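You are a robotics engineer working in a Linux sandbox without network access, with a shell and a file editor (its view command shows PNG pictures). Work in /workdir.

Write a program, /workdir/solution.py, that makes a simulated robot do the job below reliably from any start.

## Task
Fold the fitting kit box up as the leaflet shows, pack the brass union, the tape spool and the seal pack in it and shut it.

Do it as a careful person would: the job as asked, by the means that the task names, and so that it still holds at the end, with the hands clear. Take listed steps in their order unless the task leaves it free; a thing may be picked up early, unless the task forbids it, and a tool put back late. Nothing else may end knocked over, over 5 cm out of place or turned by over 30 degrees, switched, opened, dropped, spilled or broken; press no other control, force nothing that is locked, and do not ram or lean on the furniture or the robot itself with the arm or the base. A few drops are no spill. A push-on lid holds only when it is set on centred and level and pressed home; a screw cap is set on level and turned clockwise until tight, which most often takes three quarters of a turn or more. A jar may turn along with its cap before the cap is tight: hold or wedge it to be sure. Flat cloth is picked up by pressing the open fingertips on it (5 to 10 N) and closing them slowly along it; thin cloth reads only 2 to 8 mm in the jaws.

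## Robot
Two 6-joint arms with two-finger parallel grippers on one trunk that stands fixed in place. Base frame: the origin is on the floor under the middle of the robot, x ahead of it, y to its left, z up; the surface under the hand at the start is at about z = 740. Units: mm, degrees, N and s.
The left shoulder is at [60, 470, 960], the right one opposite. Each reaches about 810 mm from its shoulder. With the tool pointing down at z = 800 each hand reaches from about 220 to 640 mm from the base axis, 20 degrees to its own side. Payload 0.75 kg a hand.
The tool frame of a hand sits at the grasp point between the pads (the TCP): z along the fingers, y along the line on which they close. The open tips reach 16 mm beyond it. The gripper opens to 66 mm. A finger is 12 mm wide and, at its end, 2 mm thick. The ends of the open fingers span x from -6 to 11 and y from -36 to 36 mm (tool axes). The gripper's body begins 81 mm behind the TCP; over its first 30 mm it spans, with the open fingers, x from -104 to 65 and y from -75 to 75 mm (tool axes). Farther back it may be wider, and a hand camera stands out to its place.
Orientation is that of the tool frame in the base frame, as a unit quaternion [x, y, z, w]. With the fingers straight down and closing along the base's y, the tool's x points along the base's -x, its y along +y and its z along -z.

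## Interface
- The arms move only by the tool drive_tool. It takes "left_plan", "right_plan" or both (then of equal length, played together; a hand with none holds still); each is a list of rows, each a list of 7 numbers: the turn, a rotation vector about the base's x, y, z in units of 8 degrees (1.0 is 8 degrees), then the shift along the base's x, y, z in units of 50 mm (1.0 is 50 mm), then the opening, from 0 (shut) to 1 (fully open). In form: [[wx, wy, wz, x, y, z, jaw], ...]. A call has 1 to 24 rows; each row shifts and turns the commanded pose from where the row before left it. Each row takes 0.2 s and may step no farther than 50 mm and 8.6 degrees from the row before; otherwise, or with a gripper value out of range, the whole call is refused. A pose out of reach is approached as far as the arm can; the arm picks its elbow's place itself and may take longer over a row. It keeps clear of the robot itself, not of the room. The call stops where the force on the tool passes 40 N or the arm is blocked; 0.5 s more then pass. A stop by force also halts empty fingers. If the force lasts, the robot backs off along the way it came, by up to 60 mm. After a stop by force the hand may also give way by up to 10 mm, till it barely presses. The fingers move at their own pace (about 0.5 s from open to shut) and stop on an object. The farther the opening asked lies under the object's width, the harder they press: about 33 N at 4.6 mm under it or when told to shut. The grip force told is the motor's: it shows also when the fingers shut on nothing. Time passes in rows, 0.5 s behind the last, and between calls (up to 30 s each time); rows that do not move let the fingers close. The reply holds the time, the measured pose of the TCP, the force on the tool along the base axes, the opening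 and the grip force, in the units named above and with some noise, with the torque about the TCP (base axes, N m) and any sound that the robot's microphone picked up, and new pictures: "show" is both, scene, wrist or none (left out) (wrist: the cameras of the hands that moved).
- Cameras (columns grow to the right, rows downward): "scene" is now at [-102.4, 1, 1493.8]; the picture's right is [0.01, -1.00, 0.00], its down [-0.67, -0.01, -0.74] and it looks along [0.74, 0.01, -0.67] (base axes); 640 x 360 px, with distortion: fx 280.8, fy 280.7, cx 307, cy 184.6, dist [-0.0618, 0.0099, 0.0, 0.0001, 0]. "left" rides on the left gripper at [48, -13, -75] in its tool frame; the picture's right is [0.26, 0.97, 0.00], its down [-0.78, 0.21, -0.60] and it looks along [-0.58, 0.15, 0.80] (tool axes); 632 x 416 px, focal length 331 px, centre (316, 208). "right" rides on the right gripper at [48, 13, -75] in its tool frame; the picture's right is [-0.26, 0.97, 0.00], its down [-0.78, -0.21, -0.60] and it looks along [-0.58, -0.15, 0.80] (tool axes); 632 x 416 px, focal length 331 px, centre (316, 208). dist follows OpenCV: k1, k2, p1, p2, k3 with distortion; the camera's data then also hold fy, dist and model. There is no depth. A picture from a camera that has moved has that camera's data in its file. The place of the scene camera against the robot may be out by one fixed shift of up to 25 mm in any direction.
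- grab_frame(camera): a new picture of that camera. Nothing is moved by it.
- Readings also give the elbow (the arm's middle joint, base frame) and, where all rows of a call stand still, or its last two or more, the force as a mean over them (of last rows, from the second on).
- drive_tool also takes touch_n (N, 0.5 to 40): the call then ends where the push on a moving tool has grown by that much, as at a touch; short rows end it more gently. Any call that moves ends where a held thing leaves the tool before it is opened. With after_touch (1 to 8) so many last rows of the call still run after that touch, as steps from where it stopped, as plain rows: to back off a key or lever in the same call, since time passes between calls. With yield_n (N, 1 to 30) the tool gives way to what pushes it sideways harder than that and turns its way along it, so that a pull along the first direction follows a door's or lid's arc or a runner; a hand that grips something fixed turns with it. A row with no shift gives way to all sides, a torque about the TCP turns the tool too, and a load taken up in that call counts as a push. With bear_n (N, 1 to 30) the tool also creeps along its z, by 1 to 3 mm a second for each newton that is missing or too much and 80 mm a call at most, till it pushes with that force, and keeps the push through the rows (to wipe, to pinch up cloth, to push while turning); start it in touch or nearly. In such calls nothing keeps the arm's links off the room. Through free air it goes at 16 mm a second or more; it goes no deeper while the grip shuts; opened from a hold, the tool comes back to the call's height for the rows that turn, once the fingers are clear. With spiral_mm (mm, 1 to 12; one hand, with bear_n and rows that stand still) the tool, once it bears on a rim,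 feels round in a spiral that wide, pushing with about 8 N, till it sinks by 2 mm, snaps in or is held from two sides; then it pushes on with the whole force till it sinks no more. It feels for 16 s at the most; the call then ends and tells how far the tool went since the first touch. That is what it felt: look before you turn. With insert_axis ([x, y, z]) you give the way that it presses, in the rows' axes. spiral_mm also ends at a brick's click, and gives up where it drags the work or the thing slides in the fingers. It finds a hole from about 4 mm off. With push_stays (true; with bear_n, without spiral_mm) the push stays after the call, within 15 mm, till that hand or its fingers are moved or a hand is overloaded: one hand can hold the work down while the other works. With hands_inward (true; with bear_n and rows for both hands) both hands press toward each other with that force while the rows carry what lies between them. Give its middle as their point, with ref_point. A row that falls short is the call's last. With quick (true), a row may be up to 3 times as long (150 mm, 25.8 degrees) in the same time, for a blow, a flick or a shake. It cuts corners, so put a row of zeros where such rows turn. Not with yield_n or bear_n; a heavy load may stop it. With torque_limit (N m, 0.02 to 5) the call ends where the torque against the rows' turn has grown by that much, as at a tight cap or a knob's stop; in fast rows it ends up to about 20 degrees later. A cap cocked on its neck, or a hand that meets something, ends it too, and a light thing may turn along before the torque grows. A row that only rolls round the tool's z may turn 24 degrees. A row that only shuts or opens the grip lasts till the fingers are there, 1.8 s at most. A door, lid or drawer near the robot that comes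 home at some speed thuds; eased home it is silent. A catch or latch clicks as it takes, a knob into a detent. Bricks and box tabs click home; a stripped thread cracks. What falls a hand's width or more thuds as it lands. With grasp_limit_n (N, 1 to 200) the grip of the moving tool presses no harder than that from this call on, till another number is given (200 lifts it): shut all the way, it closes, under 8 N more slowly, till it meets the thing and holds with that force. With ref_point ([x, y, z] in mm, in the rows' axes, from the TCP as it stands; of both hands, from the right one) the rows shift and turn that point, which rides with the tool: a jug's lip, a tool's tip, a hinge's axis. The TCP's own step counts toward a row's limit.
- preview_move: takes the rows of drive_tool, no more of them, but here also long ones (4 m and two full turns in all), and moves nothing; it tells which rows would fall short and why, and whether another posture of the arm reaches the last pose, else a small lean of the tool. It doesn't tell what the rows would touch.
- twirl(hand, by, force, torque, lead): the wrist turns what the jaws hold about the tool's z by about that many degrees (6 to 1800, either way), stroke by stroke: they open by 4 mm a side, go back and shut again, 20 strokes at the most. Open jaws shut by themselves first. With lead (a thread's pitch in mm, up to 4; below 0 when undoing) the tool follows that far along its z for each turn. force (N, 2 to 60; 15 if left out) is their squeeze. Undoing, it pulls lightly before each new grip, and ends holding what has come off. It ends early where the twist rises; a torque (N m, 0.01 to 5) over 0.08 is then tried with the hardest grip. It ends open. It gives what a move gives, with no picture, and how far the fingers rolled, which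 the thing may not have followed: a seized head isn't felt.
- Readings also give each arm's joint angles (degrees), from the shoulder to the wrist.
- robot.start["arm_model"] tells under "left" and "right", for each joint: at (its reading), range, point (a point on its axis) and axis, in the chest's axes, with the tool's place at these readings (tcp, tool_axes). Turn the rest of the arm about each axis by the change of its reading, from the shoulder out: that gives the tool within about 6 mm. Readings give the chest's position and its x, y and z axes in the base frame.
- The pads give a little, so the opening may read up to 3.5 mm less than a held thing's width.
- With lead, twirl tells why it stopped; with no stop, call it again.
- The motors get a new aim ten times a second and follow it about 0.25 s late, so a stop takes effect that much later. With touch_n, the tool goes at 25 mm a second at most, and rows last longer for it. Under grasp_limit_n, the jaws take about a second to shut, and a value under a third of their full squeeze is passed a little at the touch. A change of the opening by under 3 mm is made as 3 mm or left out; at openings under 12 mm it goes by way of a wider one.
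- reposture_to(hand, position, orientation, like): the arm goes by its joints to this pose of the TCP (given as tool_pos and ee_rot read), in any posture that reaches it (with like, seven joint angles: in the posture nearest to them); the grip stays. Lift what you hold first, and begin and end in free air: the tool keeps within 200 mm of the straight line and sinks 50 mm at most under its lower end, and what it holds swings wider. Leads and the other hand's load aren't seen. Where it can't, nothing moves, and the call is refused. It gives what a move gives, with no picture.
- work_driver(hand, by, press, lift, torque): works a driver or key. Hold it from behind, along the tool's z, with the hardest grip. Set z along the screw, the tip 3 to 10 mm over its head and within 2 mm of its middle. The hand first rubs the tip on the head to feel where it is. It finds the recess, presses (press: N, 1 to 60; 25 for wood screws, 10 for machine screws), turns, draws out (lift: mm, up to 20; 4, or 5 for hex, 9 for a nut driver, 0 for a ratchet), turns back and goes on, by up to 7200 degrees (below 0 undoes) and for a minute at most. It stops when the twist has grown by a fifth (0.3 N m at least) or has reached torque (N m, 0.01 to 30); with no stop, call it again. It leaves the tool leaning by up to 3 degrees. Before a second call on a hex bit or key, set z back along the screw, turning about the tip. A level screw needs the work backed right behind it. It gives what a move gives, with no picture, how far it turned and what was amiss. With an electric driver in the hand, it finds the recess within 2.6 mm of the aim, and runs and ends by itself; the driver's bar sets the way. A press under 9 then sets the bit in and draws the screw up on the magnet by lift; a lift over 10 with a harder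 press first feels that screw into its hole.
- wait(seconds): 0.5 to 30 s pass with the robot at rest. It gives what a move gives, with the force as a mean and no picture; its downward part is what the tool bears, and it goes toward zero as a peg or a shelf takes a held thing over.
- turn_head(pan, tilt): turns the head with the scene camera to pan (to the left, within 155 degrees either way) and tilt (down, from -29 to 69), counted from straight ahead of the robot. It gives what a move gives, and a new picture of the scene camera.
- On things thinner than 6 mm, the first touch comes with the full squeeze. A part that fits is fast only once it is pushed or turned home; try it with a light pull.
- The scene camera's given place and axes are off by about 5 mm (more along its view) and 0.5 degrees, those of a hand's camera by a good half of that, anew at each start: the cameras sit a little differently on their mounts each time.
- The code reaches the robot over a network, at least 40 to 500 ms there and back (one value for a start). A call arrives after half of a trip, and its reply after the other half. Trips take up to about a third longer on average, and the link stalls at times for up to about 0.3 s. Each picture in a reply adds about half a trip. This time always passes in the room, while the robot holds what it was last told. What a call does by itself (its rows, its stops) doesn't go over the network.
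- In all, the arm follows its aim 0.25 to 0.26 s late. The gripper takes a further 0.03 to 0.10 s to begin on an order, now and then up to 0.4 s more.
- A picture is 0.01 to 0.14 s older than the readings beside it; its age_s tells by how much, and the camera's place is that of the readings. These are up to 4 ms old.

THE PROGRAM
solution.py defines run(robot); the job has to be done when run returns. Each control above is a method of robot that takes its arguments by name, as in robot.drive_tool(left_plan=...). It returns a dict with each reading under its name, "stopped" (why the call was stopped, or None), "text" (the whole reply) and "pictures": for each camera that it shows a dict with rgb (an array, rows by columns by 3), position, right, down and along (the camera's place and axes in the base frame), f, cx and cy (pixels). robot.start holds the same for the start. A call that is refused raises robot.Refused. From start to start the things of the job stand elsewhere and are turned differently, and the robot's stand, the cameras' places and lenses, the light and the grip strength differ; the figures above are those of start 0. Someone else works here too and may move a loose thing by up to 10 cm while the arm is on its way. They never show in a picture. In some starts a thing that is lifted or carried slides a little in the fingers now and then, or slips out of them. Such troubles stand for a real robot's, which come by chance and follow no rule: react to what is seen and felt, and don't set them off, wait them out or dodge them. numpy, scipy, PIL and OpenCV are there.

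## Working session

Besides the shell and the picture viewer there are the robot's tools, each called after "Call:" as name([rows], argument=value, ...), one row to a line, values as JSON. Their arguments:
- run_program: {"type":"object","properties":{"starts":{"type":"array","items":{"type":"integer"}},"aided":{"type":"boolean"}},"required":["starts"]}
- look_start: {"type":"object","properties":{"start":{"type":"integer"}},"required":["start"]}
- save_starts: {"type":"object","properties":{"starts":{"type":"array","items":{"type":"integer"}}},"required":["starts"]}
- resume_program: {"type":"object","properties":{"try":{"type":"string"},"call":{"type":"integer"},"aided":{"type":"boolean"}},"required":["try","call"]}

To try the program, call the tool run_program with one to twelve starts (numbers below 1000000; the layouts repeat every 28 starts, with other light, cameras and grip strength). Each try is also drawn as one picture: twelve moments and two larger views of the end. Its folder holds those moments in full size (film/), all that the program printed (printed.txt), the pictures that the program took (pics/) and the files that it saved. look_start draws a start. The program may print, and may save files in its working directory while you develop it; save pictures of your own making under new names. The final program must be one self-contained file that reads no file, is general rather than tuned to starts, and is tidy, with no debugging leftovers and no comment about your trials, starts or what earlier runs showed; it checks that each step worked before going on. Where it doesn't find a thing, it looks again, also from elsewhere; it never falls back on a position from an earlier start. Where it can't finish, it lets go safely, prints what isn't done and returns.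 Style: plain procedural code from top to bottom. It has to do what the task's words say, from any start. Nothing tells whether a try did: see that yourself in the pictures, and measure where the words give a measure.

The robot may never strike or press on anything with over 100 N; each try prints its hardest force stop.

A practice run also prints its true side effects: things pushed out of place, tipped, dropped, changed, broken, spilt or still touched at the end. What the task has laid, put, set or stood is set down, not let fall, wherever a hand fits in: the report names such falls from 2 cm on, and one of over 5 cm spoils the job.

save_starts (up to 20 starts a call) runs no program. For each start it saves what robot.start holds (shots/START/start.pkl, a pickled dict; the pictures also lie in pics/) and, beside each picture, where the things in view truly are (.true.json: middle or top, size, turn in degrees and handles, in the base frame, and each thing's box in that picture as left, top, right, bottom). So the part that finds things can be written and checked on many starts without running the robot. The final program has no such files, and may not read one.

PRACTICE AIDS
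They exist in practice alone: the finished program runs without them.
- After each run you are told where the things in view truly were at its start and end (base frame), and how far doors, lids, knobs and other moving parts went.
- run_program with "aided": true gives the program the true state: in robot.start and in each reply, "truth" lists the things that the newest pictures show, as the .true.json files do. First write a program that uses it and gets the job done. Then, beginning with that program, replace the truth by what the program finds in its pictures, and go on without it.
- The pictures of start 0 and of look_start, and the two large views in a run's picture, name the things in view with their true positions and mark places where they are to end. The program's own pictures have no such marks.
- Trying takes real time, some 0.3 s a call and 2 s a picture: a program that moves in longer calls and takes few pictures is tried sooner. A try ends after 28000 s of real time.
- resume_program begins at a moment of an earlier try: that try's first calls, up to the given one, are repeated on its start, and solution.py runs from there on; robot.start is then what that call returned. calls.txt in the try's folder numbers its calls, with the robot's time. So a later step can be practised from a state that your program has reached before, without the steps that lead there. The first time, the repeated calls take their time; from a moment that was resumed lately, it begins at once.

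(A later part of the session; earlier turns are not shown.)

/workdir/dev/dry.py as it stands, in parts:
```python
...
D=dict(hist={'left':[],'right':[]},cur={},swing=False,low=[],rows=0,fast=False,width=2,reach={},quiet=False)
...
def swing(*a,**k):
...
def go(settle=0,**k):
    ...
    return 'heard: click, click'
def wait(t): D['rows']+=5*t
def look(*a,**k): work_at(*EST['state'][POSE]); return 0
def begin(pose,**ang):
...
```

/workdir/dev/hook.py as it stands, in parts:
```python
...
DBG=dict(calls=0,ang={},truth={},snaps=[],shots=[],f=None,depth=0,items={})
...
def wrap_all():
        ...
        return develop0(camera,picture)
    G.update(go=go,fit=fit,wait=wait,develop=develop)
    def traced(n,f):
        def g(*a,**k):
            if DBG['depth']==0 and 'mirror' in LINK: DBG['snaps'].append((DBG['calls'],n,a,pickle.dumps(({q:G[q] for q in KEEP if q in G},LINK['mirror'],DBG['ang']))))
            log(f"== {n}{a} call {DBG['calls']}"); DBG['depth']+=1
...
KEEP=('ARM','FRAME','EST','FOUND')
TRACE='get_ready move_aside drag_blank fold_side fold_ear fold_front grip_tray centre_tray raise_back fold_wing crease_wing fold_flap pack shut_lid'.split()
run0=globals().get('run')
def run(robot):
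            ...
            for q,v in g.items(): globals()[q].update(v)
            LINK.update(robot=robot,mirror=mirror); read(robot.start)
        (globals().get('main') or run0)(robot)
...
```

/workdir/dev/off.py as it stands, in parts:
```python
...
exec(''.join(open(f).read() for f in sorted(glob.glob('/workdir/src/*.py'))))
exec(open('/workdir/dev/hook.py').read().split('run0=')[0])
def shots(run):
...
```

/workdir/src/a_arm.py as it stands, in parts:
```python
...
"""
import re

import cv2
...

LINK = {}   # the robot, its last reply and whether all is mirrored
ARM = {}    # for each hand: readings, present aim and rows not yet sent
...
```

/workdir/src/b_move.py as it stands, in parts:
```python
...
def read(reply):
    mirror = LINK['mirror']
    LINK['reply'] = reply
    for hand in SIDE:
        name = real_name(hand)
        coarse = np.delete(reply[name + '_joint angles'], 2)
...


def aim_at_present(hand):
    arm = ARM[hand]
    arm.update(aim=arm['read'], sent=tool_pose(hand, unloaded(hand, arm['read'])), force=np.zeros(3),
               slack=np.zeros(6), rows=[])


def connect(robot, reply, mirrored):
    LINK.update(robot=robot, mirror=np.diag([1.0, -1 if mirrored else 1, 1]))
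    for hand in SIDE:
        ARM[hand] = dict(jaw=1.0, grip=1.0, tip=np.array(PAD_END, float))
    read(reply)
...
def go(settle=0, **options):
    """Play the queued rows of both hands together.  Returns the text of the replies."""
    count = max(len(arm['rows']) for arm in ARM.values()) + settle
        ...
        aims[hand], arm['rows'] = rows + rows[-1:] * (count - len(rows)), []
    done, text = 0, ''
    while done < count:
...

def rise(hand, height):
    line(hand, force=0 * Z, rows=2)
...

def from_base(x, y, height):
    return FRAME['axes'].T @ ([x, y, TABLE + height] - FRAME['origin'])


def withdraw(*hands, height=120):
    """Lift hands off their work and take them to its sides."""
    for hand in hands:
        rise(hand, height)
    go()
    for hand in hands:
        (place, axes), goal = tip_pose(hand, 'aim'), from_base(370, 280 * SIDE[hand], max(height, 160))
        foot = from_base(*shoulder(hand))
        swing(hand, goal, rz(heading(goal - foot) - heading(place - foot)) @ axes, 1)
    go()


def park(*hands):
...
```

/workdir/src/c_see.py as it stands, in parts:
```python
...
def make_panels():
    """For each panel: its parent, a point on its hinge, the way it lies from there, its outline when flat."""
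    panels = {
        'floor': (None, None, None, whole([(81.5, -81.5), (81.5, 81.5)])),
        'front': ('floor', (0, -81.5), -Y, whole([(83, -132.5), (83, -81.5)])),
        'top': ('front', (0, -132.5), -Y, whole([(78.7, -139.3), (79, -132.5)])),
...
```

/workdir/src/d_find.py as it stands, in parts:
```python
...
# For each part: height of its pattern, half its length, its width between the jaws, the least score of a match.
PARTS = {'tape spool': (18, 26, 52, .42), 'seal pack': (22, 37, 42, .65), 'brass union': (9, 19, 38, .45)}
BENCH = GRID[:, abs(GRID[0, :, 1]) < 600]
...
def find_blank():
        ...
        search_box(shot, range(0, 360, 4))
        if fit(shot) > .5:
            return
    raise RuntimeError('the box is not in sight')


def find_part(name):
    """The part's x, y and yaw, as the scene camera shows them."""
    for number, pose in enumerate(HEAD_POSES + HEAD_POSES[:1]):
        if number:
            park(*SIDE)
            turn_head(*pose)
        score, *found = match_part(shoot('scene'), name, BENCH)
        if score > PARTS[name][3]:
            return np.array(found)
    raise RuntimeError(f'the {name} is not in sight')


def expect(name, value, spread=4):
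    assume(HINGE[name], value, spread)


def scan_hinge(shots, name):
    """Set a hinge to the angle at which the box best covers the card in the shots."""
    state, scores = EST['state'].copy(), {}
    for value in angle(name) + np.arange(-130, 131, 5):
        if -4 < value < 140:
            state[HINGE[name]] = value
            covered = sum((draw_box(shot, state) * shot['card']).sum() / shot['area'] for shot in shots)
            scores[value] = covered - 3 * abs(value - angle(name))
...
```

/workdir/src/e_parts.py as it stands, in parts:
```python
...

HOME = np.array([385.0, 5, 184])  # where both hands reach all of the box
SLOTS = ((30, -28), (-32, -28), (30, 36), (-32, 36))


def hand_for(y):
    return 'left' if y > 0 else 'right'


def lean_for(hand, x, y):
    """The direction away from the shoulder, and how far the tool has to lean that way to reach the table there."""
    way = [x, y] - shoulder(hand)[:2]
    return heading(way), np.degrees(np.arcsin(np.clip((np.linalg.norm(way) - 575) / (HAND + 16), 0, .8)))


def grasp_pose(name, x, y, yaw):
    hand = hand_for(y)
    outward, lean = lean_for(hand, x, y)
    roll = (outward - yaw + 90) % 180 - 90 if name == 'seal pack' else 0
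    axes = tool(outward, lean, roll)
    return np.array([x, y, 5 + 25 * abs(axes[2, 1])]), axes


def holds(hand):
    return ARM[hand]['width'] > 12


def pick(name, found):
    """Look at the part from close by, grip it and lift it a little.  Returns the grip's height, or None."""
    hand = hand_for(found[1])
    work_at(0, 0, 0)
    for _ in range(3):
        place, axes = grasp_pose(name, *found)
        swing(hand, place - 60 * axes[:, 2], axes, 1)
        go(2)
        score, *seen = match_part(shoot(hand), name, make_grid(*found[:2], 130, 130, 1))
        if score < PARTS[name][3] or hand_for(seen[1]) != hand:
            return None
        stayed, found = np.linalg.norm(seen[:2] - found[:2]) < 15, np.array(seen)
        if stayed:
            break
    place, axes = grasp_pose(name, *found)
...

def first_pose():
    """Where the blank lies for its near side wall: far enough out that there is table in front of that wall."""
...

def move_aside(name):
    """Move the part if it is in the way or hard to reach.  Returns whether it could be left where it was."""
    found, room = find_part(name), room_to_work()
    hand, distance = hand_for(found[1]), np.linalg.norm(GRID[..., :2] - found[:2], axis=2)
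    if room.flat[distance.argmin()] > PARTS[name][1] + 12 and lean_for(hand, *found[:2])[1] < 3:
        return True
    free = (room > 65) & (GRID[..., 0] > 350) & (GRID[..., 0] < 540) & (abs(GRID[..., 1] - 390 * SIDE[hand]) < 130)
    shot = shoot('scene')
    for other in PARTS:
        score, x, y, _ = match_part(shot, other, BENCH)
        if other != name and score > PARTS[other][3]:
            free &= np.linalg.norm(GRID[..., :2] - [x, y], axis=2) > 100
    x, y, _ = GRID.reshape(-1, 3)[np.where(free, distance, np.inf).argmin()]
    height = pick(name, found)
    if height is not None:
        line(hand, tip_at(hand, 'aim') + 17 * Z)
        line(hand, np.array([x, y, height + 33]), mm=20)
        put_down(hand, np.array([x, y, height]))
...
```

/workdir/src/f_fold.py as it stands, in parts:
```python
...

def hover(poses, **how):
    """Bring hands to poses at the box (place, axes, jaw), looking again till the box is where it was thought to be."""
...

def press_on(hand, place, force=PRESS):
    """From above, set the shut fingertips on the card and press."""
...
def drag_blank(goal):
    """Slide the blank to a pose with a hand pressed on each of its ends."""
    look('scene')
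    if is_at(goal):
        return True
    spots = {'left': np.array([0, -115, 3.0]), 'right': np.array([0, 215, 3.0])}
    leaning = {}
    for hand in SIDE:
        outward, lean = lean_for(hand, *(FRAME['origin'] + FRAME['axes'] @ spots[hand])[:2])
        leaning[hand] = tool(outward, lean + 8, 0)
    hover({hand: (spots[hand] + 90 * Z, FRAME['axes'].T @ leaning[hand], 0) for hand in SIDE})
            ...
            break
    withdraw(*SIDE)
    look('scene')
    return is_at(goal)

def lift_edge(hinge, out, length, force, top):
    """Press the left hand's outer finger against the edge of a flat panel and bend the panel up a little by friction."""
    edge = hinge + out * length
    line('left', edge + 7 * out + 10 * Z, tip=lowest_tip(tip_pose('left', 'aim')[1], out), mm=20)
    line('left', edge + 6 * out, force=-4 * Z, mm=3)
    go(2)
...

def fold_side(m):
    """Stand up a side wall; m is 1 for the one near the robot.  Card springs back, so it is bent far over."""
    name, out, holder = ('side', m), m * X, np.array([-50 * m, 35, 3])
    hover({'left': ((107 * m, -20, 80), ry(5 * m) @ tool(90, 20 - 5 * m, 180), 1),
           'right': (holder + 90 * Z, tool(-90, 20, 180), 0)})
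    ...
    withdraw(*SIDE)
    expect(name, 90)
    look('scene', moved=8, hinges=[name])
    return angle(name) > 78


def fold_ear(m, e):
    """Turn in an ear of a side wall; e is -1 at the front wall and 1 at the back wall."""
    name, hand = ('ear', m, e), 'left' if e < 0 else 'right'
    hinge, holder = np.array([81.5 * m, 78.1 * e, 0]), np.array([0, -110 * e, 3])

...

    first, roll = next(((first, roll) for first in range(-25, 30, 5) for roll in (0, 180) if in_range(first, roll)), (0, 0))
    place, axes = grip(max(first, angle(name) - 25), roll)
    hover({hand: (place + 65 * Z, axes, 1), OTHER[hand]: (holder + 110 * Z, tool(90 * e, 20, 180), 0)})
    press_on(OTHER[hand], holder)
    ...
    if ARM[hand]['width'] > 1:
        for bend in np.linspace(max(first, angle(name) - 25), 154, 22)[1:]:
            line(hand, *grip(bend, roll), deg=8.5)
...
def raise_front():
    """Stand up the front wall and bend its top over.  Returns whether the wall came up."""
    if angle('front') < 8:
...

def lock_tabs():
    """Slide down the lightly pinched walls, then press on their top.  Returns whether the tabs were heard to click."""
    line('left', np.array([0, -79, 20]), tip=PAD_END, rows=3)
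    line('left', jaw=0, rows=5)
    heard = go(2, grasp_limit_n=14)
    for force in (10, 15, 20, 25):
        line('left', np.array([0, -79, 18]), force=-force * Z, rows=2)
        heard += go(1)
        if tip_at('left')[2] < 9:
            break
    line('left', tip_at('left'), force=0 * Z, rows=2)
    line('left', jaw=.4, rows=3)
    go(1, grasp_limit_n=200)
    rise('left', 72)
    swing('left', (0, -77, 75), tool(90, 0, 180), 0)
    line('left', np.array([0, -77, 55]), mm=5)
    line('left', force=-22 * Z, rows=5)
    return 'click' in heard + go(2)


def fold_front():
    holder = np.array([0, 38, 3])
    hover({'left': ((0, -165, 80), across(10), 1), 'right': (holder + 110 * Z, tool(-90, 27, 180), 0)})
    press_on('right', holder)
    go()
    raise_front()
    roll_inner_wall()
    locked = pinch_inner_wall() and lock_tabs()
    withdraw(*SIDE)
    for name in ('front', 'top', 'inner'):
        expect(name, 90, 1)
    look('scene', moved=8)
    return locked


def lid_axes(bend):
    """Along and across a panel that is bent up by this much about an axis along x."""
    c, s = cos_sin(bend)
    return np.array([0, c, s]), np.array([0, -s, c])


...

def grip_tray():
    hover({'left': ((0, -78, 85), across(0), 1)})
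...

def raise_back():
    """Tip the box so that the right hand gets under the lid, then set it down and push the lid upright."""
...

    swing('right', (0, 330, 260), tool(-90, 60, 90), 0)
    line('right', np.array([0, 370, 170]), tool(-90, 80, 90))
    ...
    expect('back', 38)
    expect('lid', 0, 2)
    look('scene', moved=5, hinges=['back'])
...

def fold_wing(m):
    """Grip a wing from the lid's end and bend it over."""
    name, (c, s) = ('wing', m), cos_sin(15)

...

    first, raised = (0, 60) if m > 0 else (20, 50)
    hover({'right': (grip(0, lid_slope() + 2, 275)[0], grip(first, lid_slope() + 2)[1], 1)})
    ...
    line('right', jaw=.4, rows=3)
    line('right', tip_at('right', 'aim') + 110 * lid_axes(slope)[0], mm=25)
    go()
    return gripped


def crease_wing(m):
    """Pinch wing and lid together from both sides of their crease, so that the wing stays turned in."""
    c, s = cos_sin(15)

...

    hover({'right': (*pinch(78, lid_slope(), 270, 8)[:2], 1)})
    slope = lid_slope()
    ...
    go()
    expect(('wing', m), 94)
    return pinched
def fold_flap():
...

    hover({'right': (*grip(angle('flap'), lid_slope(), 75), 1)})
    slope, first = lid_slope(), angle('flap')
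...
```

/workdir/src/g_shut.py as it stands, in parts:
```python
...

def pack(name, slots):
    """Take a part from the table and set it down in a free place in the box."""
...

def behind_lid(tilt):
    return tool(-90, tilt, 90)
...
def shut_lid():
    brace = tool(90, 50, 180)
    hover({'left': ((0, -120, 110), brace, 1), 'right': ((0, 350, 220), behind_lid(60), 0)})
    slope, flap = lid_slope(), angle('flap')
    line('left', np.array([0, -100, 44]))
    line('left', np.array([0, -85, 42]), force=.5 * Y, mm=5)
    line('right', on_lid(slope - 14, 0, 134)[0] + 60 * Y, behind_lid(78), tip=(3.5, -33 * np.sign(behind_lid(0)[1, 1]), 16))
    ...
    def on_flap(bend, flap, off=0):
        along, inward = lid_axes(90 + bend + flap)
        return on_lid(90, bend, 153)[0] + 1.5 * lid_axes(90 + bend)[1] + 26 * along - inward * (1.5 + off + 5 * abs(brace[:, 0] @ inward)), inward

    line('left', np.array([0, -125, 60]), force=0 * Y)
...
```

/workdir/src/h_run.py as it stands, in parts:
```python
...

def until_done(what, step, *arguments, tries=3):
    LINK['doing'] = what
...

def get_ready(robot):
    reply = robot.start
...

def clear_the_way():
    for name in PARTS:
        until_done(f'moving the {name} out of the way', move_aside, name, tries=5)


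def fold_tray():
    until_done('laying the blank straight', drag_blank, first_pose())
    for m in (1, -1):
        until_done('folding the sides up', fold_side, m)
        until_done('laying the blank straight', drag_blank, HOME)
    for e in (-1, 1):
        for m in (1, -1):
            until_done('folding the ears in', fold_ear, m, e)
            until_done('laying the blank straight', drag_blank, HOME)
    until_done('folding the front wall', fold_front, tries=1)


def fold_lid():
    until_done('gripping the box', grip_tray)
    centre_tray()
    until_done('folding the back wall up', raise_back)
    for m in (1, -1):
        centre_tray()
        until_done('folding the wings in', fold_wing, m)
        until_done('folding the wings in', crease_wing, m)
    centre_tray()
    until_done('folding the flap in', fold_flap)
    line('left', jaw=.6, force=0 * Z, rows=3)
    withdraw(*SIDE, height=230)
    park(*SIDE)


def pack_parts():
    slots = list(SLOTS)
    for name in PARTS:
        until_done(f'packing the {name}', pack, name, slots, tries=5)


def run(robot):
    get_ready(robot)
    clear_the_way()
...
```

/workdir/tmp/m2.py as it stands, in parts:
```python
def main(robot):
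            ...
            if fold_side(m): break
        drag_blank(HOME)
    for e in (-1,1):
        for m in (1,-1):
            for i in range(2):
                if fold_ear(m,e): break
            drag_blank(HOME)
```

View /workdir/tmp/a.png

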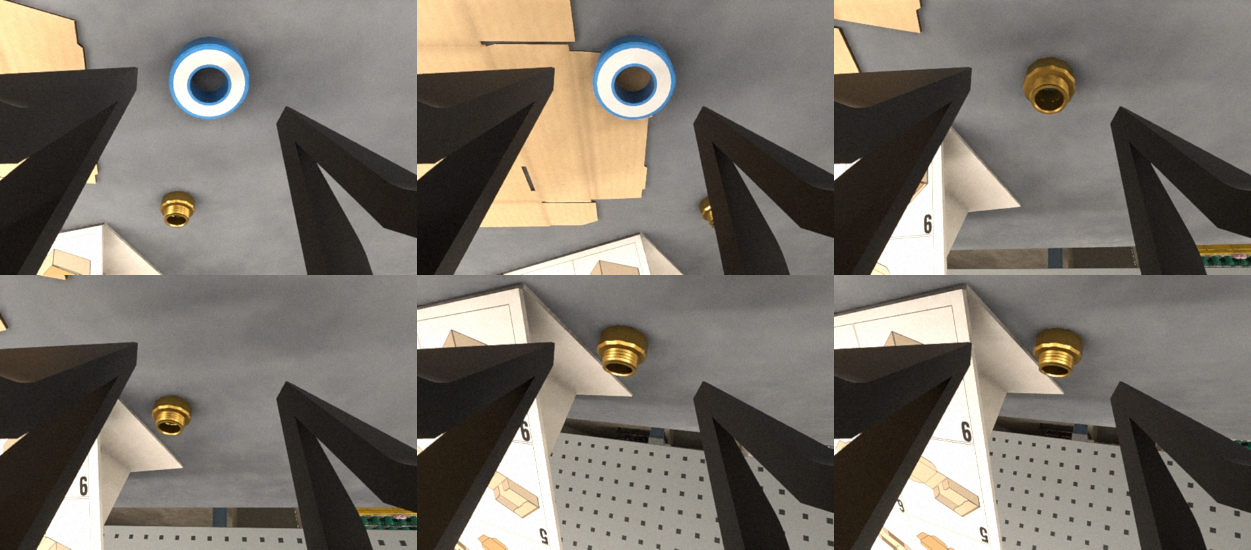

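```bash
cd /workdir && cp -r src src_055 && python3 - <<'E'
def sub(p,*pairs):
    s=open(p).read()
    for a,b in pairs:
        assert s.count(a)==1,(p,a,s.count(a)); s=s.replace(a,b)
    open(p,'w').write(s)
def between(p,a,b,new):
    s=open(p).read(); i=s.index(a); j=s.index(b,i) if b else len(s); open(p,'w').write(s[:i]+new+s[j:])
sub('src/a_arm.py',("LINK = {}   # the robot, its last reply and whether all is mirrored","LINK = {}   # the robot, its last reply, the clicks heard, the head's pose and whether all is mirrored"))
sub('src/b_move.py',
("""    LINK['reply'] = reply
""","""    LINK['reply'] = reply
    LINK['clicks'] += ''.join(re.findall(r'heard:.*', reply.get('text', ''))).count('click')
"""),
("""def aim_at_present(hand):
    arm = ARM[hand]
    arm.update(aim=arm['read'], sent=tool_pose(hand, unloaded(hand, arm['read'])), force=np.zeros(3),
               slack=np.zeros(6), rows=[])
""","""def note_stop():
    \"\"\"After a stop the robot's command is where the hands are.\"\"\"
    for hand, arm in ARM.items():
        arm['sent'] = tool_pose(hand, unloaded(hand, arm['read']))


def forget_aims():
    for arm in ARM.values():
        arm.update(aim=arm['read'], jaw=min(arm['width'] / 66, 1), force=np.zeros(3), slack=np.zeros(6), rows=[])
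"""),
("LINK.update(robot=robot, mirror","LINK.update(robot=robot, clicks=0, mirror"),
("ARM[hand] = dict(jaw=1.0, grip=1.0,","ARM[hand] = dict(grip=1.0,"),
("""    for hand in SIDE:
        aim_at_present(hand)
    work_at(0, 0, 0)""","""    note_stop()
    forget_aims()
    work_at(0, 0, 0)"""),
("Play the queued rows of both hands together.  Returns the text of the replies.","Play the queued rows of both hands together, and then some rows that stand still."),
)
between('src/b_move.py',"    done, text = 0, ''","def wait(",'''    done = 0
    while done < count:
        plans, numbers = next_plans({hand: aims[hand] for hand in moving}, done)
        read(LINK['robot'].drive_tool(**plans, **options))
        done, stop = numbers[-1] + 1, LINK['reply']['stopped']
        if stop:
            note_stop()
            if 'left the tool' not in stop:
                raise RuntimeError(stop)
            # Card that slips on in the jaws ends the call and lets both hands go slack: take up the rows again.
            row = re.search(r'row (\\d+)', stop)
            done = min(numbers[min(int(row[1]), len(numbers)) - 1] + 1 if row else done, count - 1)
            moving = list(SIDE)


''')
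between('src/b_move.py',"def rise(","def from_base(",'''def from_base(x, y, height):
    return FRAME['axes'].T @ ([x, y, TABLE + height] - FRAME['origin'])


def rise(hand, height):
    """Queue an end to all pushing and a move up to the height, toward the shoulder as far as the reach asks."""
    line(hand, force=0 * Z, rows=2)
    place, axes = tip_pose(hand, 'aim')
    place[2] = max(place[2], height)
    inward = (from_base(*shoulder(hand)) - place) * [1, 1, 0]
    for step in np.arange(0, .3, .01):
        if solve(hand, place + (step - .01) * inward, axes, ARM[hand]['tip'] * [1, ARM[hand]['jaw'], 1]) is not None:
            return line(hand, place + step * inward, mm=25)


XX''')
between('src/b_move.py',"XXdef from_base(","def withdraw(","")
sub('src/d_find.py',
("""        if fit(shot) > .5:
            return
""","""        if fit(shot) > .5:
            LINK['head'] = pose
            return
"""),
("""PARTS = {'tape spool': (18, 26, 52, .42), 'seal pack': (22, 37, 42, .65), 'brass union': (9, 19, 38, .45)}""",
 """PARTS = {'brass union': (9, 19, 38, .45), 'tape spool': (18, 26, 52, .42), 'seal pack': (22, 37, 42, .65)}"""),
("""def expect(name, value, spread=4):""","""def spot_in_hand(hand):
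    \"\"\"The pixel at which the hand's camera sees the coloured part between the fingers.\"\"\"
    shot = shoot(hand)
    maps = colour_maps(shot)
    column, row = project(shot, shot['eye'], shot['view'], np.array([0, 0, 10.0]))
    rows, columns = np.indices(shot['clear'].shape)
    weight = (maps['brass'] + maps['blue']) * (np.hypot(columns - column, rows - row) < 140)
    return np.array([(weight * columns).sum(), (weight * rows).sum()]) / (weight.sum() + 1)


def expect(name, value, spread=4):"""))
between('src/d_find.py',"def find_part(","def spot_in_hand(",'''def find_part(name):
    """The part's x, y and yaw, as the scene camera shows them."""
    score, *found = match_part(shoot('scene'), name, BENCH)
    for pose in HEAD_POSES:
        if score > PARTS[name][3]:
            break
        park(*SIDE)
        turn_head(*pose)
        score, *found = match_part(shoot('scene'), name, BENCH)
        turn_head(*LINK['head'])
    if score <= PARTS[name][3]:
        raise RuntimeError(f'the {name} is not in sight')
    return np.array(found)


def other_parts(name):
    """Where the scene camera shows the other parts."""
    shot = shoot('scene')
    matches = {other: match_part(shot, other, BENCH) for other in PARTS if other != name}
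    return [np.array(match[1:3]) for other, match in matches.items() if match[0] > PARTS[other][3]]


''')
between('src/e_parts.py',"HOME =","def first_pose(",'''HOME = np.array([385.0, 5, 184])  # where both hands reach all of the box


def on_box(place):
    """A place's x and y in the box frame."""
    return (place[..., :2] - EST['state'][:2]) @ rz(EST['state'][2])[:2, :2]


def in_tray(place):
    return angle('front') > 45 and (abs(on_box(place)) < 80).all()


def hand_for(place):
    return 'left' if place[1] > 0 or in_tray(place) else 'right'


def lean_for(hand, place):
    """The direction away from the shoulder, and how far the tool has to lean that way to reach the table there."""
    way = place[:2] - shoulder(hand)[:2]
    return heading(way), np.degrees(np.arcsin(np.clip((np.linalg.norm(way) - 572) / (HAND + 16), 0, .85)))


def grasp_pose(name, found):
    """Place, tool axes and opening for a part.  In the tray the jaws close along the nearest wall."""
    outward, lean = lean_for(hand_for(found), found)
    inside = in_tray(found)
    if name == 'seal pack':
        yaw = found[2]
    else:
        yaw = EST['state'][2] + 90 * abs(on_box(found)).argmax() if inside else outward
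    axes = tool(outward, lean, (outward - yaw + 90) % 180 - 90)
    beyond = 8 * np.tan(np.radians(lean)) * rz(outward) @ X
    return np.r_[found[:2], 5 + 3 * inside + 25 * abs(axes[2, 1])] + beyond, axes, min((PARTS[name][2] + 12) / 66, 1) if inside else 1


def holds(hand):
    return ARM[hand]['grip'] == 0 and ARM[hand]['width'] > 12


def pick(name, found):
    """Look at the part from close by, grip it and lift it a little.  Returns the grip's height over the part's foot."""
    hand = hand_for(found)
    work_at(0, 0, 0)
    for _ in range(3):
        place, axes, _ = grasp_pose(name, found)
        swing(hand, place - 70 * axes[:, 2], axes, 1)
        go(3)
        score, *seen = match_part(shoot(hand), name, make_grid(*found[:2], 130, 130, 1))
        if score < PARTS[name][3] or hand_for(np.array(seen)) != hand:
            raise RuntimeError(f'the {name} is not where it was seen')
        stayed, found = np.linalg.norm(seen[:2] - found[:2]) < 15, np.array(seen)
        if stayed:
            break
    place, axes, jaw = grasp_pose(name, found)
    line(hand, place - (55 if in_tray(found) else 35) * axes[:, 2], axes, jaw, mm=15)
    go(1)
    lag = (tip_at(hand, 'aim') - tip_at(hand)) * [1, 1, .5]
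    line(hand, place + lag, mm=10)
    go(1)
    line(hand, jaw=0, rows=5)
    go(2, grasp_limit_n=20)
    height, spot = tip_at(hand)[2] - 3 * in_tray(found), spot_in_hand(hand)
    rise(hand, place[2] + 18)
    go(1)
    if not holds(hand) or np.linalg.norm(spot_in_hand(hand) - spot) > 14:
        raise RuntimeError(f'the {name} is not firmly in the hand')
    return height


def put_down(hand, place):
    """Lower the part till it stands, and let go of it."""
    line(hand, place + 12 * Z, mm=14)
    line(hand, place, force=-3 * Z, mm=4)
    go(2)
    if not holds(hand):
        raise RuntimeError('the part has slipped out of the hand')
    line(hand, jaw=min((ARM[hand]['width'] + 10) / 66, 1), force=0 * Z)
    go(3, grasp_limit_n=200)
    rise(hand, 75)


def let_go():
    """Set down what the hands hold, open them a little and take them out of the way."""
    forget_aims()
    for hand in SIDE:
        while holds(hand) and tip_at(hand)[2] < tip_at(hand, 'aim')[2] + 5:
            line(hand, tip_at(hand, 'aim') - 8 * Z, grip=0)
            go()
    for hand in SIDE:
        line(hand, jaw=min((ARM[hand]['width'] + 12) / 66, 1), rows=3)
    go(1, grasp_limit_n=200)
    for hand in SIDE:
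        rise(hand, 230 if hand == 'right' and angle('back') > 15 else 120)
    go()
    park(*SIDE)


''')
between('src/e_parts.py',"def move_aside(",None,'''def move_aside(name):
    """Move the part if it is in the way or hard to reach.  Returns whether it could be left where it was."""
    found, room = find_part(name), room_to_work()
    hand, distance = hand_for(found), np.linalg.norm(GRID[..., :2] - found[:2], axis=2)
    if room.flat[distance.argmin()] > PARTS[name][1] + 12 and lean_for(hand, found)[1] < 5:
        return True
    free = (room > 65) & (GRID[..., 0] > 350) & (GRID[..., 0] < 540) & (abs(GRID[..., 1] - 390 * SIDE[hand]) < 130)
    for other in other_parts(name):
        free &= np.linalg.norm(GRID[..., :2] - other, axis=2) > 100
    goal = GRID.reshape(-1, 3)[np.where(free, distance, np.inf).argmin()] - TABLE * Z
    height = pick(name, found)
    rise(hand, height + 35)
    line(hand, goal + (height + 35) * Z, mm=20)
    put_down(hand, goal + height * Z)
    park(hand)
    return False
''')
between('src/f_fold.py',"def hover(","def press_on(",'''def hover(poses):
    """Bring hands to poses over the box (place, axes, jaw), and look at it again, also with the open hands' cameras."""
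    for hand, pose in poses.items():
        swing(hand, *pose)
    go(1)
    if look('scene', *[hand for hand, pose in poses.items() if pose[2] == 1]) > 15:
        raise RuntimeError('the box has moved')


''')
sub('src/f_fold.py',
("""    look('scene')
    if is_at(goal):
        return True
""","""    if is_at(goal):
        return
"""),
("lean_for(hand, *(FRAME['origin'] + FRAME['axes'] @ spots[hand])[:2])","lean_for(hand, FRAME['origin'] + FRAME['axes'] @ spots[hand])"),
("""    look('scene')
    return is_at(goal)
""","""    look('scene')
    if not is_at(goal, 15, 6):
        raise RuntimeError('the blank does not slide into place')
"""),
('''    """Press the left hand's outer finger against the edge of a flat panel and bend the panel up a little by friction."""''',
'''    """Press the left hand's outer finger against the edge of a flat panel and bend the panel up a little by friction.

    Returns whether there is table in front of that edge.
    """'''),
("def fold_side(m):","def fold_side(m, pose):"),
("""    hover({'left': ((107 * m""","""    drag_blank(pose)
    hover({'left': ((107 * m"""),
("""            withdraw(*SIDE)
            return drag_blank(EST['state'][POSE] + [25, 0, 0]) and False
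""","""            pose[0] += 25
            raise RuntimeError('the blank lies too near the edge of the table')
"""),
("""    expect(name, 90)
    look('scene', moved=8, hinges=[name])
    return angle(name) > 78""","""    expect(name, 90)
    for e in (-1, 1):
        expect(('ear', m, e), -19, 6)
    look('scene', moved=8, hinges=[name])
    return angle(name) > 78"""),
("""    first, roll = next(((first, roll) for first in range(-25, 30, 5) for roll in (0, 180) if in_range(first, roll)), (0, 0))
    place, axes = grip(max(first, angle(name) - 25), roll)
""","""    drag_blank(HOME)
    ways = [(first, roll) for first in range(-25, 30, 5) for roll in (0, 180) if in_range(first, roll)]
    first, roll = ways[0] if ways else (0, 0)
    first = max(first, angle(name) - 5)
    place, axes = grip(first, roll)
"""),
("np.linspace(max(first, angle(name) - 25), 154, 22)","np.linspace(first, 154, 22)"),
('''"""Stand up the front wall and bend its top over.  Returns whether the wall came up."""''','''"""Stand up the front wall and bend its top over."""'''),
)
between('src/f_fold.py',"def lock_tabs(","def lid_axes(",'''def lock_tabs():
    """Slide down the lightly pinched walls, then press on their top, till both tabs have clicked."""
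    line('left', np.array([0, -79, 20]), tip=PAD_END, rows=3)
    line('left', jaw=0, rows=5)
    go(2, grasp_limit_n=14)
    for force in (10, 15, 20, 25):
        line('left', np.array([0, -79, 18]), force=-force * Z, rows=2)
        go(1)
        if tip_at('left')[2] < 9:
            break
    line('left', tip_at('left'), force=0 * Z, rows=2)
    line('left', jaw=.4, rows=3)
    go(1, grasp_limit_n=200)
    rise('left', 72)
    swing('left', (0, -77, 75), tool(90, 0, 180), 0)
    for x in (0, 45, -45):
        line('left', np.array([x, -77, 70]), force=0 * Z, rows=3)
        line('left', np.array([x, -77, 55]), mm=5)
        line('left', force=-22 * Z, rows=5)
        go(2)
        if LINK['clicks'] > 1:
            break
        rise('left', 70)


def fold_front():
    holder = np.array([0, 38, 3])
    drag_blank(HOME)
    hover({'left': ((0, -165, 80 if angle('front') < 8 else 125), across(10), 1),
           'right': (holder + 110 * Z, tool(-90, 27, 180), 0)})
    press_on('right', holder)
    go()
    raise_front()
    roll_inner_wall()
    if pinch_inner_wall():
        lock_tabs()
    withdraw(*SIDE)
    walls = ('front', 'top', 'inner')
    for name in walls:
        expect(name, 90, 1)
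    look('scene', moved=8, hinges=() if LINK['clicks'] else walls)
    return LINK['clicks'] > 0


''')
between('src/f_fold.py',"def grip_tray(","def raise_back(",'''def hold_tray():
    """Grip the front wall with the left hand, slide the box to where both hands reach it and press it on the table."""
    if not 5 < ARM['left']['width'] < 11:
        hover({'left': ((0, -78, 85), across(0), 1)})
        line('left', jaw=.45)
        tip_tray(0, mm=15)
        line('left', jaw=0, rows=3)
        go(1)
        if not 5 < ARM['left']['width'] < 11:
            raise RuntimeError('the hand has missed the front wall')
    if not is_at(HOME, 8, 2.5):
        place, axes = tip_pose('left')
        line('left', force=0 * Z, rows=2)
        work_at(*HOME)
        line('left', place + 2 * Z, axes, mm=8, deg=2)
        go(2)
        EST['state'][POSE] = HOME
        look('scene', moved=8)
        line('left', *tip_pose('left'))
    line('left', force=-PRESS * Z, rows=2)
    go()


def release_tray():
    line('left', jaw=.45, force=0 * Z, rows=3)
    withdraw(*SIDE, height=230)
    park(*SIDE)


''')
sub('src/f_fold.py',
("    swing('right', (0, 330, 260)","    hold_tray()\n    swing('right', (0, 330, 260)"),
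("""    expect('lid', 0, 2)""","""    expect('lid', 6, 4)"""),
("    first, raised = (0, 60)","    hold_tray()\n    first, raised = (0, 60)"),
("""    line('right', tip_at('right', 'aim') + 110 * lid_axes(slope)[0], mm=25)
    go()
    return gripped""","""    line('right', tip_at('right', 'aim') + 110 * lid_axes(slope)[0], mm=25)
    go()
    expect('lid', 0, 2)
    look('scene', hinges=[name])
    return gripped and angle(name) > 55"""),
("    hover({'right': (*pinch(78","    hold_tray()\n    hover({'right': (*pinch(78"),
("    hover({'right': (*grip(angle('flap')","    hold_tray()\n    hover({'right': (*grip(angle('flap')"),
)
between('src/g_shut.py',"def pack(","def behind_lid(",'''SLOTS = ((30, -28), (-32, -28), (30, 36), (-32, 36))  # clear of the wings and the flap


def lies_well(name, found):
    """Whether the part lies in the box with room for the wings and the flap round it."""
    x, y = on_box(found)
    reach = np.full(2, PARTS[name][1]) if name != 'seal pack' else abs(rz(found[2] - EST['state'][2])[:2, :2]) @ [31, 21]
    return abs(x) + reach[0] < 71 and y - reach[1] > -64 and y + reach[1] < 80


def pack(name, set_down):
    """Set the part down in a free place in the box, unless it is seen to lie there.  Returns whether it was."""
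    look('scene')
    found = find_part(name)
    if name in set_down and lies_well(name, found):
        return True
    hand = hand_for(found)
    if lean_for(hand, found)[1] > 10 and not in_tray(found):
        move_aside(name)
        return False
    others = [on_box(other) for other in other_parts(name)]
    near = from_base(*shoulder(hand))[:2]
    slot = max(SLOTS, key=lambda slot: min([52] + [np.linalg.norm(slot - other) for other in others])
               - np.linalg.norm(slot - near) / 100)
    height = pick(name, found)
    look('scene')
    axes, over = tool(90 * SIDE[hand], 0, 0), height + (75 if hand == 'left' else 200)
    rise(hand, over)
    if not in_tray(found):
        line(hand, np.r_[slot[0], -150 if hand == 'left' else 220, over], axes)
    for _ in range(2):
        line(hand, np.r_[slot, height + 75], axes)
        go(2)
        if look('scene') < 10:
            break
    put_down(hand, np.r_[slot, height + 3] + (tip_at(hand, 'aim') - tip_at(hand)) * [1, 1, 0])
    set_down.add(name)
    rise(hand, 100 if hand == 'left' else 200)
    park(hand)
    return False


''')
sub('src/g_shut.py',
("""    brace = tool(90, 50, 180)
""","""    brace = tool(90, 50, 180)
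    if not is_at(HOME, 25, 8):
        hold_tray()
        release_tray()
"""),
("""        return on_lid(90, bend, 153)[0] + 1.5 * lid_axes(90 + bend)[1] + 26 * along - inward * (1.5 + off + 5 * abs(brace[:, 0] @ inward)), inward
""","""        crease = on_lid(90, bend, 153)[0] + 1.5 * lid_axes(90 + bend)[1]
        return crease + 26 * along - inward * (1.5 + off + 5 * abs(brace[:, 0] @ inward)), inward
"""),
("""    look('scene', moved=8)
    return True""","""    look('scene', moved=8, hinges=['lid', 'back', 'flap'])
    return angle('back') + angle('lid') > 170 and angle('flap') > 70"""))
between('src/h_run.py',"def until_done(","def get_ready(",'''def until_done(step, *arguments, tries=4):
    """Repeat a step till it says that it has worked.  After a mishap, let go and see what shape the box is in."""
    trouble = 'it did not come out right'
    for _ in range(tries):
        try:
            if step(*arguments):
                return
        except RuntimeError as error:
            trouble = str(error)
            let_go()
            look('scene', moved=15, hinges=[name for name in arguments if name in HINGE])
    raise RuntimeError(trouble)


''')
between('src/h_run.py',"def clear_the_way(",None,'''def clear_the_way():
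    for name in PARTS:
        until_done(move_aside, name, tries=6)
    look('scene')


def fold_sides():
    until_done(fold_side, ('side', 1), first_pose())
    until_done(fold_side, ('side', -1), HOME.copy())


def fold_ears():
    for e in (-1, 1):
        for m in (1, -1):
            until_done(fold_ear, ('ear', m, e))


def fold_front_wall():
    LINK['clicks'] = 0
    until_done(fold_front)


def fold_lid():
    until_done(raise_back)
    for m in (1, -1):
        until_done(fold_wing, ('wing', m))
        until_done(crease_wing, ('wing', m))
    until_done(fold_flap)
    release_tray()


def pack_parts():
    set_down = set()
    for name in PARTS:
        until_done(pack, name, set_down, tries=7)


def shut_box():
    until_done(shut_lid, tries=2)
    park(*SIDE)


def run(robot):
    stages = [('clearing room for the blank', clear_the_way), ('folding the sides up', fold_sides),
              ('folding the ears in', fold_ears), ('folding and locking the front wall', fold_front_wall),
              ('folding the back wall, the wings and the flap', fold_lid), ('packing the parts', pack_parts),
              ('shutting the lid', shut_box)]
    try:
        get_ready(robot)
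        while stages:
            stages[0][1]()
            stages.pop(0)
        print('The box is folded, packed and shut.')
    except (RuntimeError, robot.Refused) as error:
        print(f'Stopped, because {error}.  Not done: {"; ".join(what for what, _ in stages)}.')
        with contextlib.suppress(RuntimeError, robot.Refused):
            let_go()
''')
sub('src/a_arm.py',("import re\n","import contextlib\nimport re\n"))
sub('src/h_run.py',("[name for name in arguments if name in HINGE]","[name for name in arguments[:1] if name in HINGE]"))
sub('src/f_fold.py',
("def fold_side(m, pose):","def fold_side(name, pose):"),
('''"""Stand up a side wall; m is 1 for the one near the robot.  Card springs back, so it is bent far over."""
    name, out, holder = ('side', m), m * X, np.array([-50 * m, 35, 3])''','''"""Stand up a side wall with the blank at the pose.  Card springs back, so it is bent far over and held there."""
    m = name[1]
    out, holder = m * X, np.array([-50 * m, 35, 3])'''),
('''def fold_ear(m, e):
    """Turn in an ear of a side wall; e is -1 at the front wall and 1 at the back wall."""
    name, hand = ('ear', m, e), 'left' if e < 0 else 'right'
''','''def fold_ear(name):
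    """Grip an ear of a side wall from above and turn it in."""
    _, m, e = name
    hand = 'left' if e < 0 else 'right'
'''),
("def fold_wing(m):","def fold_wing(name):"),
("    name, (c, s) = ('wing', m), cos_sin(15)","    m, (c, s) = name[1], cos_sin(15)"),
("def crease_wing(m):","def crease_wing(name):"),
('''turned in."""
    c, s = cos_sin(15)''','''turned in."""
    m, (c, s) = name[1], cos_sin(15)'''),
("expect(('wing', m), 94)","expect(name, 94)"))
sub('src/c_see.py',('''the way it lies from there, its outline when flat."""''','''the way it lies from there, its outline when flat.

    m is 1 on the side near the robot and -1 on the far one; e is -1 at the front wall and 1 at the back wall.
    """'''))
sub('dev/hook.py',("fold_front grip_tray centre_tray","fold_front"),
("LINK['mirror'],DBG['ang']))))","{q:v for q,v in LINK.items() if q in ('mirror','clicks','head')},DBG['ang']))))"),
("LINK.update(robot=robot,mirror=mirror)","LINK.update(robot=robot,**mirror)"),
("    G.update(go=go,","    spot0=G['spot_in_hand']\n    def spot_in_hand(h):\n        r=spot0(h); log('  spot',ints(r)); return r\n    match0=G['match_part']\n    def match_part(shot,name,grid):\n        r=match0(shot,name,grid); t=DBG['truth'].get(name); log(f\"  match {shot['camera']} {name} {r[0]:.2f} [{ints(r[1:])}]\"+(f\" err {ints(r[1:3]-np.array(t['centre'][:2])*[1,LINK['mirror'][1,1]])}\" if t else '')); return r\n    G.update(spot_in_hand=spot_in_hand,match_part=match_part,go=go,"))
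E
cat > tmp/d1.py <<'E'
def whole_job(pose):
    globals()['drag_blank']=lambda p:None
    begin(pose); step(fold_side,('side',1),pose); step(fold_side,('side',-1),pose)
    for e in (-1,1):
      for m in (1,-1): step(fold_ear,('ear',m,e))
    D['width']=8; LINK['clicks']=1; step(fold_front); step(raise_back)
    for m in (1,-1): step(fold_wing,('wing',m)); step(crease_wing,('wing',m))
    step(fold_flap); release_tray(); step(shut_lid); let_go()
E
python3 dev/dry.py "exec(open('tmp/d1.py').read()); whole_job(HOME)"; python3 -m pyflakes --version 2>&1 | head -1
```

```text
fold_side (('side', 1), array([385.,   5., 184.]))
   lift_edge:975 platform 12
   fold_side:1018 hands 20 platform 11
   withdraw:318 hands 25
   -> True 34s
fold_side (('side', -1), array([385.,   5., 184.]))
   fold_side:1018 hands 16
   withdraw:318 hands 17
   -> True 33s
fold_ear (('ear', 1, -1),)
   -> True 26s
fold_ear (('ear', -1, -1),)
   -> True 28s
fold_ear (('ear', 1, 1),)
   -> True 27s
fold_ear (('ear', -1, 1),)
   -> True 29s
fold_front ()
   roll_inner_wall:1109 hands 20
   pinch_inner_wall:1117 hands 17
   pinch_inner_wall:1119 hands 18
   pinch_inner_wall:1127 hands 18
   lock_tabs:1135 hands 19
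   lock_tabs:1138 hands 20
   lock_tabs:1138 hands 20
   lock_tabs:1138 hands 20
   lock_tabs:1138 hands 20
   lock_tabs:1143 hands 20
   lock_tabs:1150 hands 20
   -> True 64s
raise_back ()
   -> True 32s
fold_wing (('wing', 1),)
   -> True 21s
crease_wing (('wing', 1),)
   -> True 25s
fold_wing (('wing', -1),)
   fold_wing:1277 far 566
   -> True 25s
crease_wing (('wing', -1),)
   -> True 27s
fold_flap ()
   -> True 23s
shut_lid ()
   withdraw:323 box 1
   -> True 39s
python3.13: No module named pyflakes
```

```bash
cd /workdir && cat > tmp/v.py <<'E'
exec(open('/workdir/dev/off.py').read())
S=shots('055_start13'); ims=[]
for s in S:
    if s['camera']=='scene' and s['call'] in (260,282,299,316):
        sh=restore(s); ims.append(cv2.resize(cv2.imdecode(s['picture']['rgb'],1)[140:300,200:440,::-1],None,fx=2.5,fy=2.5))
        for n in PARTS:
            t=s['truth'].get(n,{}).get('centre'); m=match_part(sh,n,BENCH); print(s['call'],n,t,'%.2f'%m[0],np.round(m[1:]))
montage(ims,2)
E
python3 tmp/v.py
```

```text
260 brass union [547.0, 306.0, 752.0] 0.75 [544. 306.   0.]
260 tape spool [350.0, 32.0, 752.0] 0.53 [355.  33.   0.]
260 seal pack [350.0, -454.0, 751.0] 0.88 [ 352. -453.   54.]
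282 brass union [547.0, 306.0, 752.0] 0.78 [544. 309.   0.]
282 tape spool [350.0, 32.0, 752.0] 0.51 [352.  33.   0.]
282 seal pack [353.0, -33.0, 754.0] 0.79 [355. -33.  90.]
316 brass union [413.0, 59.0, 755.0] 0.21 [361.  93.   0.]
316 tape spool [350.0, 47.0, 752.0] 0.00 [ 121. -597.    0.]
316 seal pack [352.0, -20.0, 754.0] 0.00 [ 121. -597.  351.]
```

View /workdir/tmp/a.png

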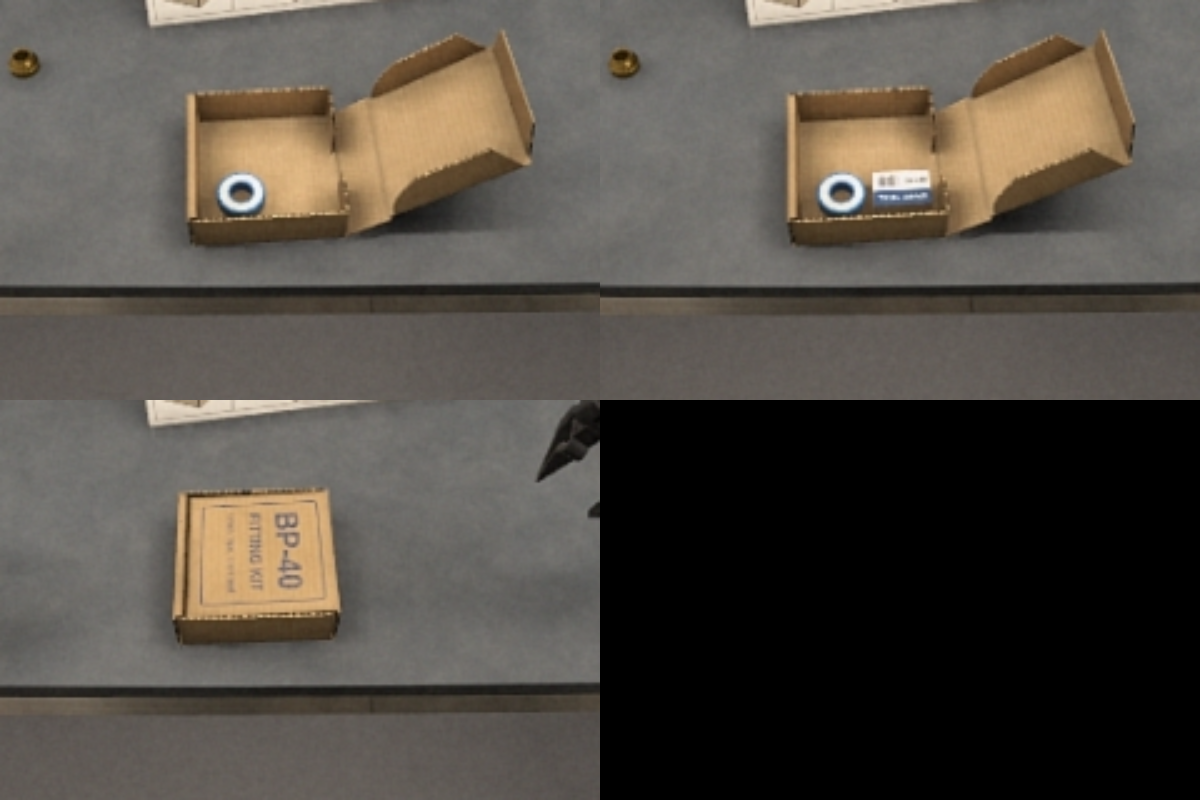

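```bash
cd /workdir && python3 dev/build.py
```

```text
(no output)
```

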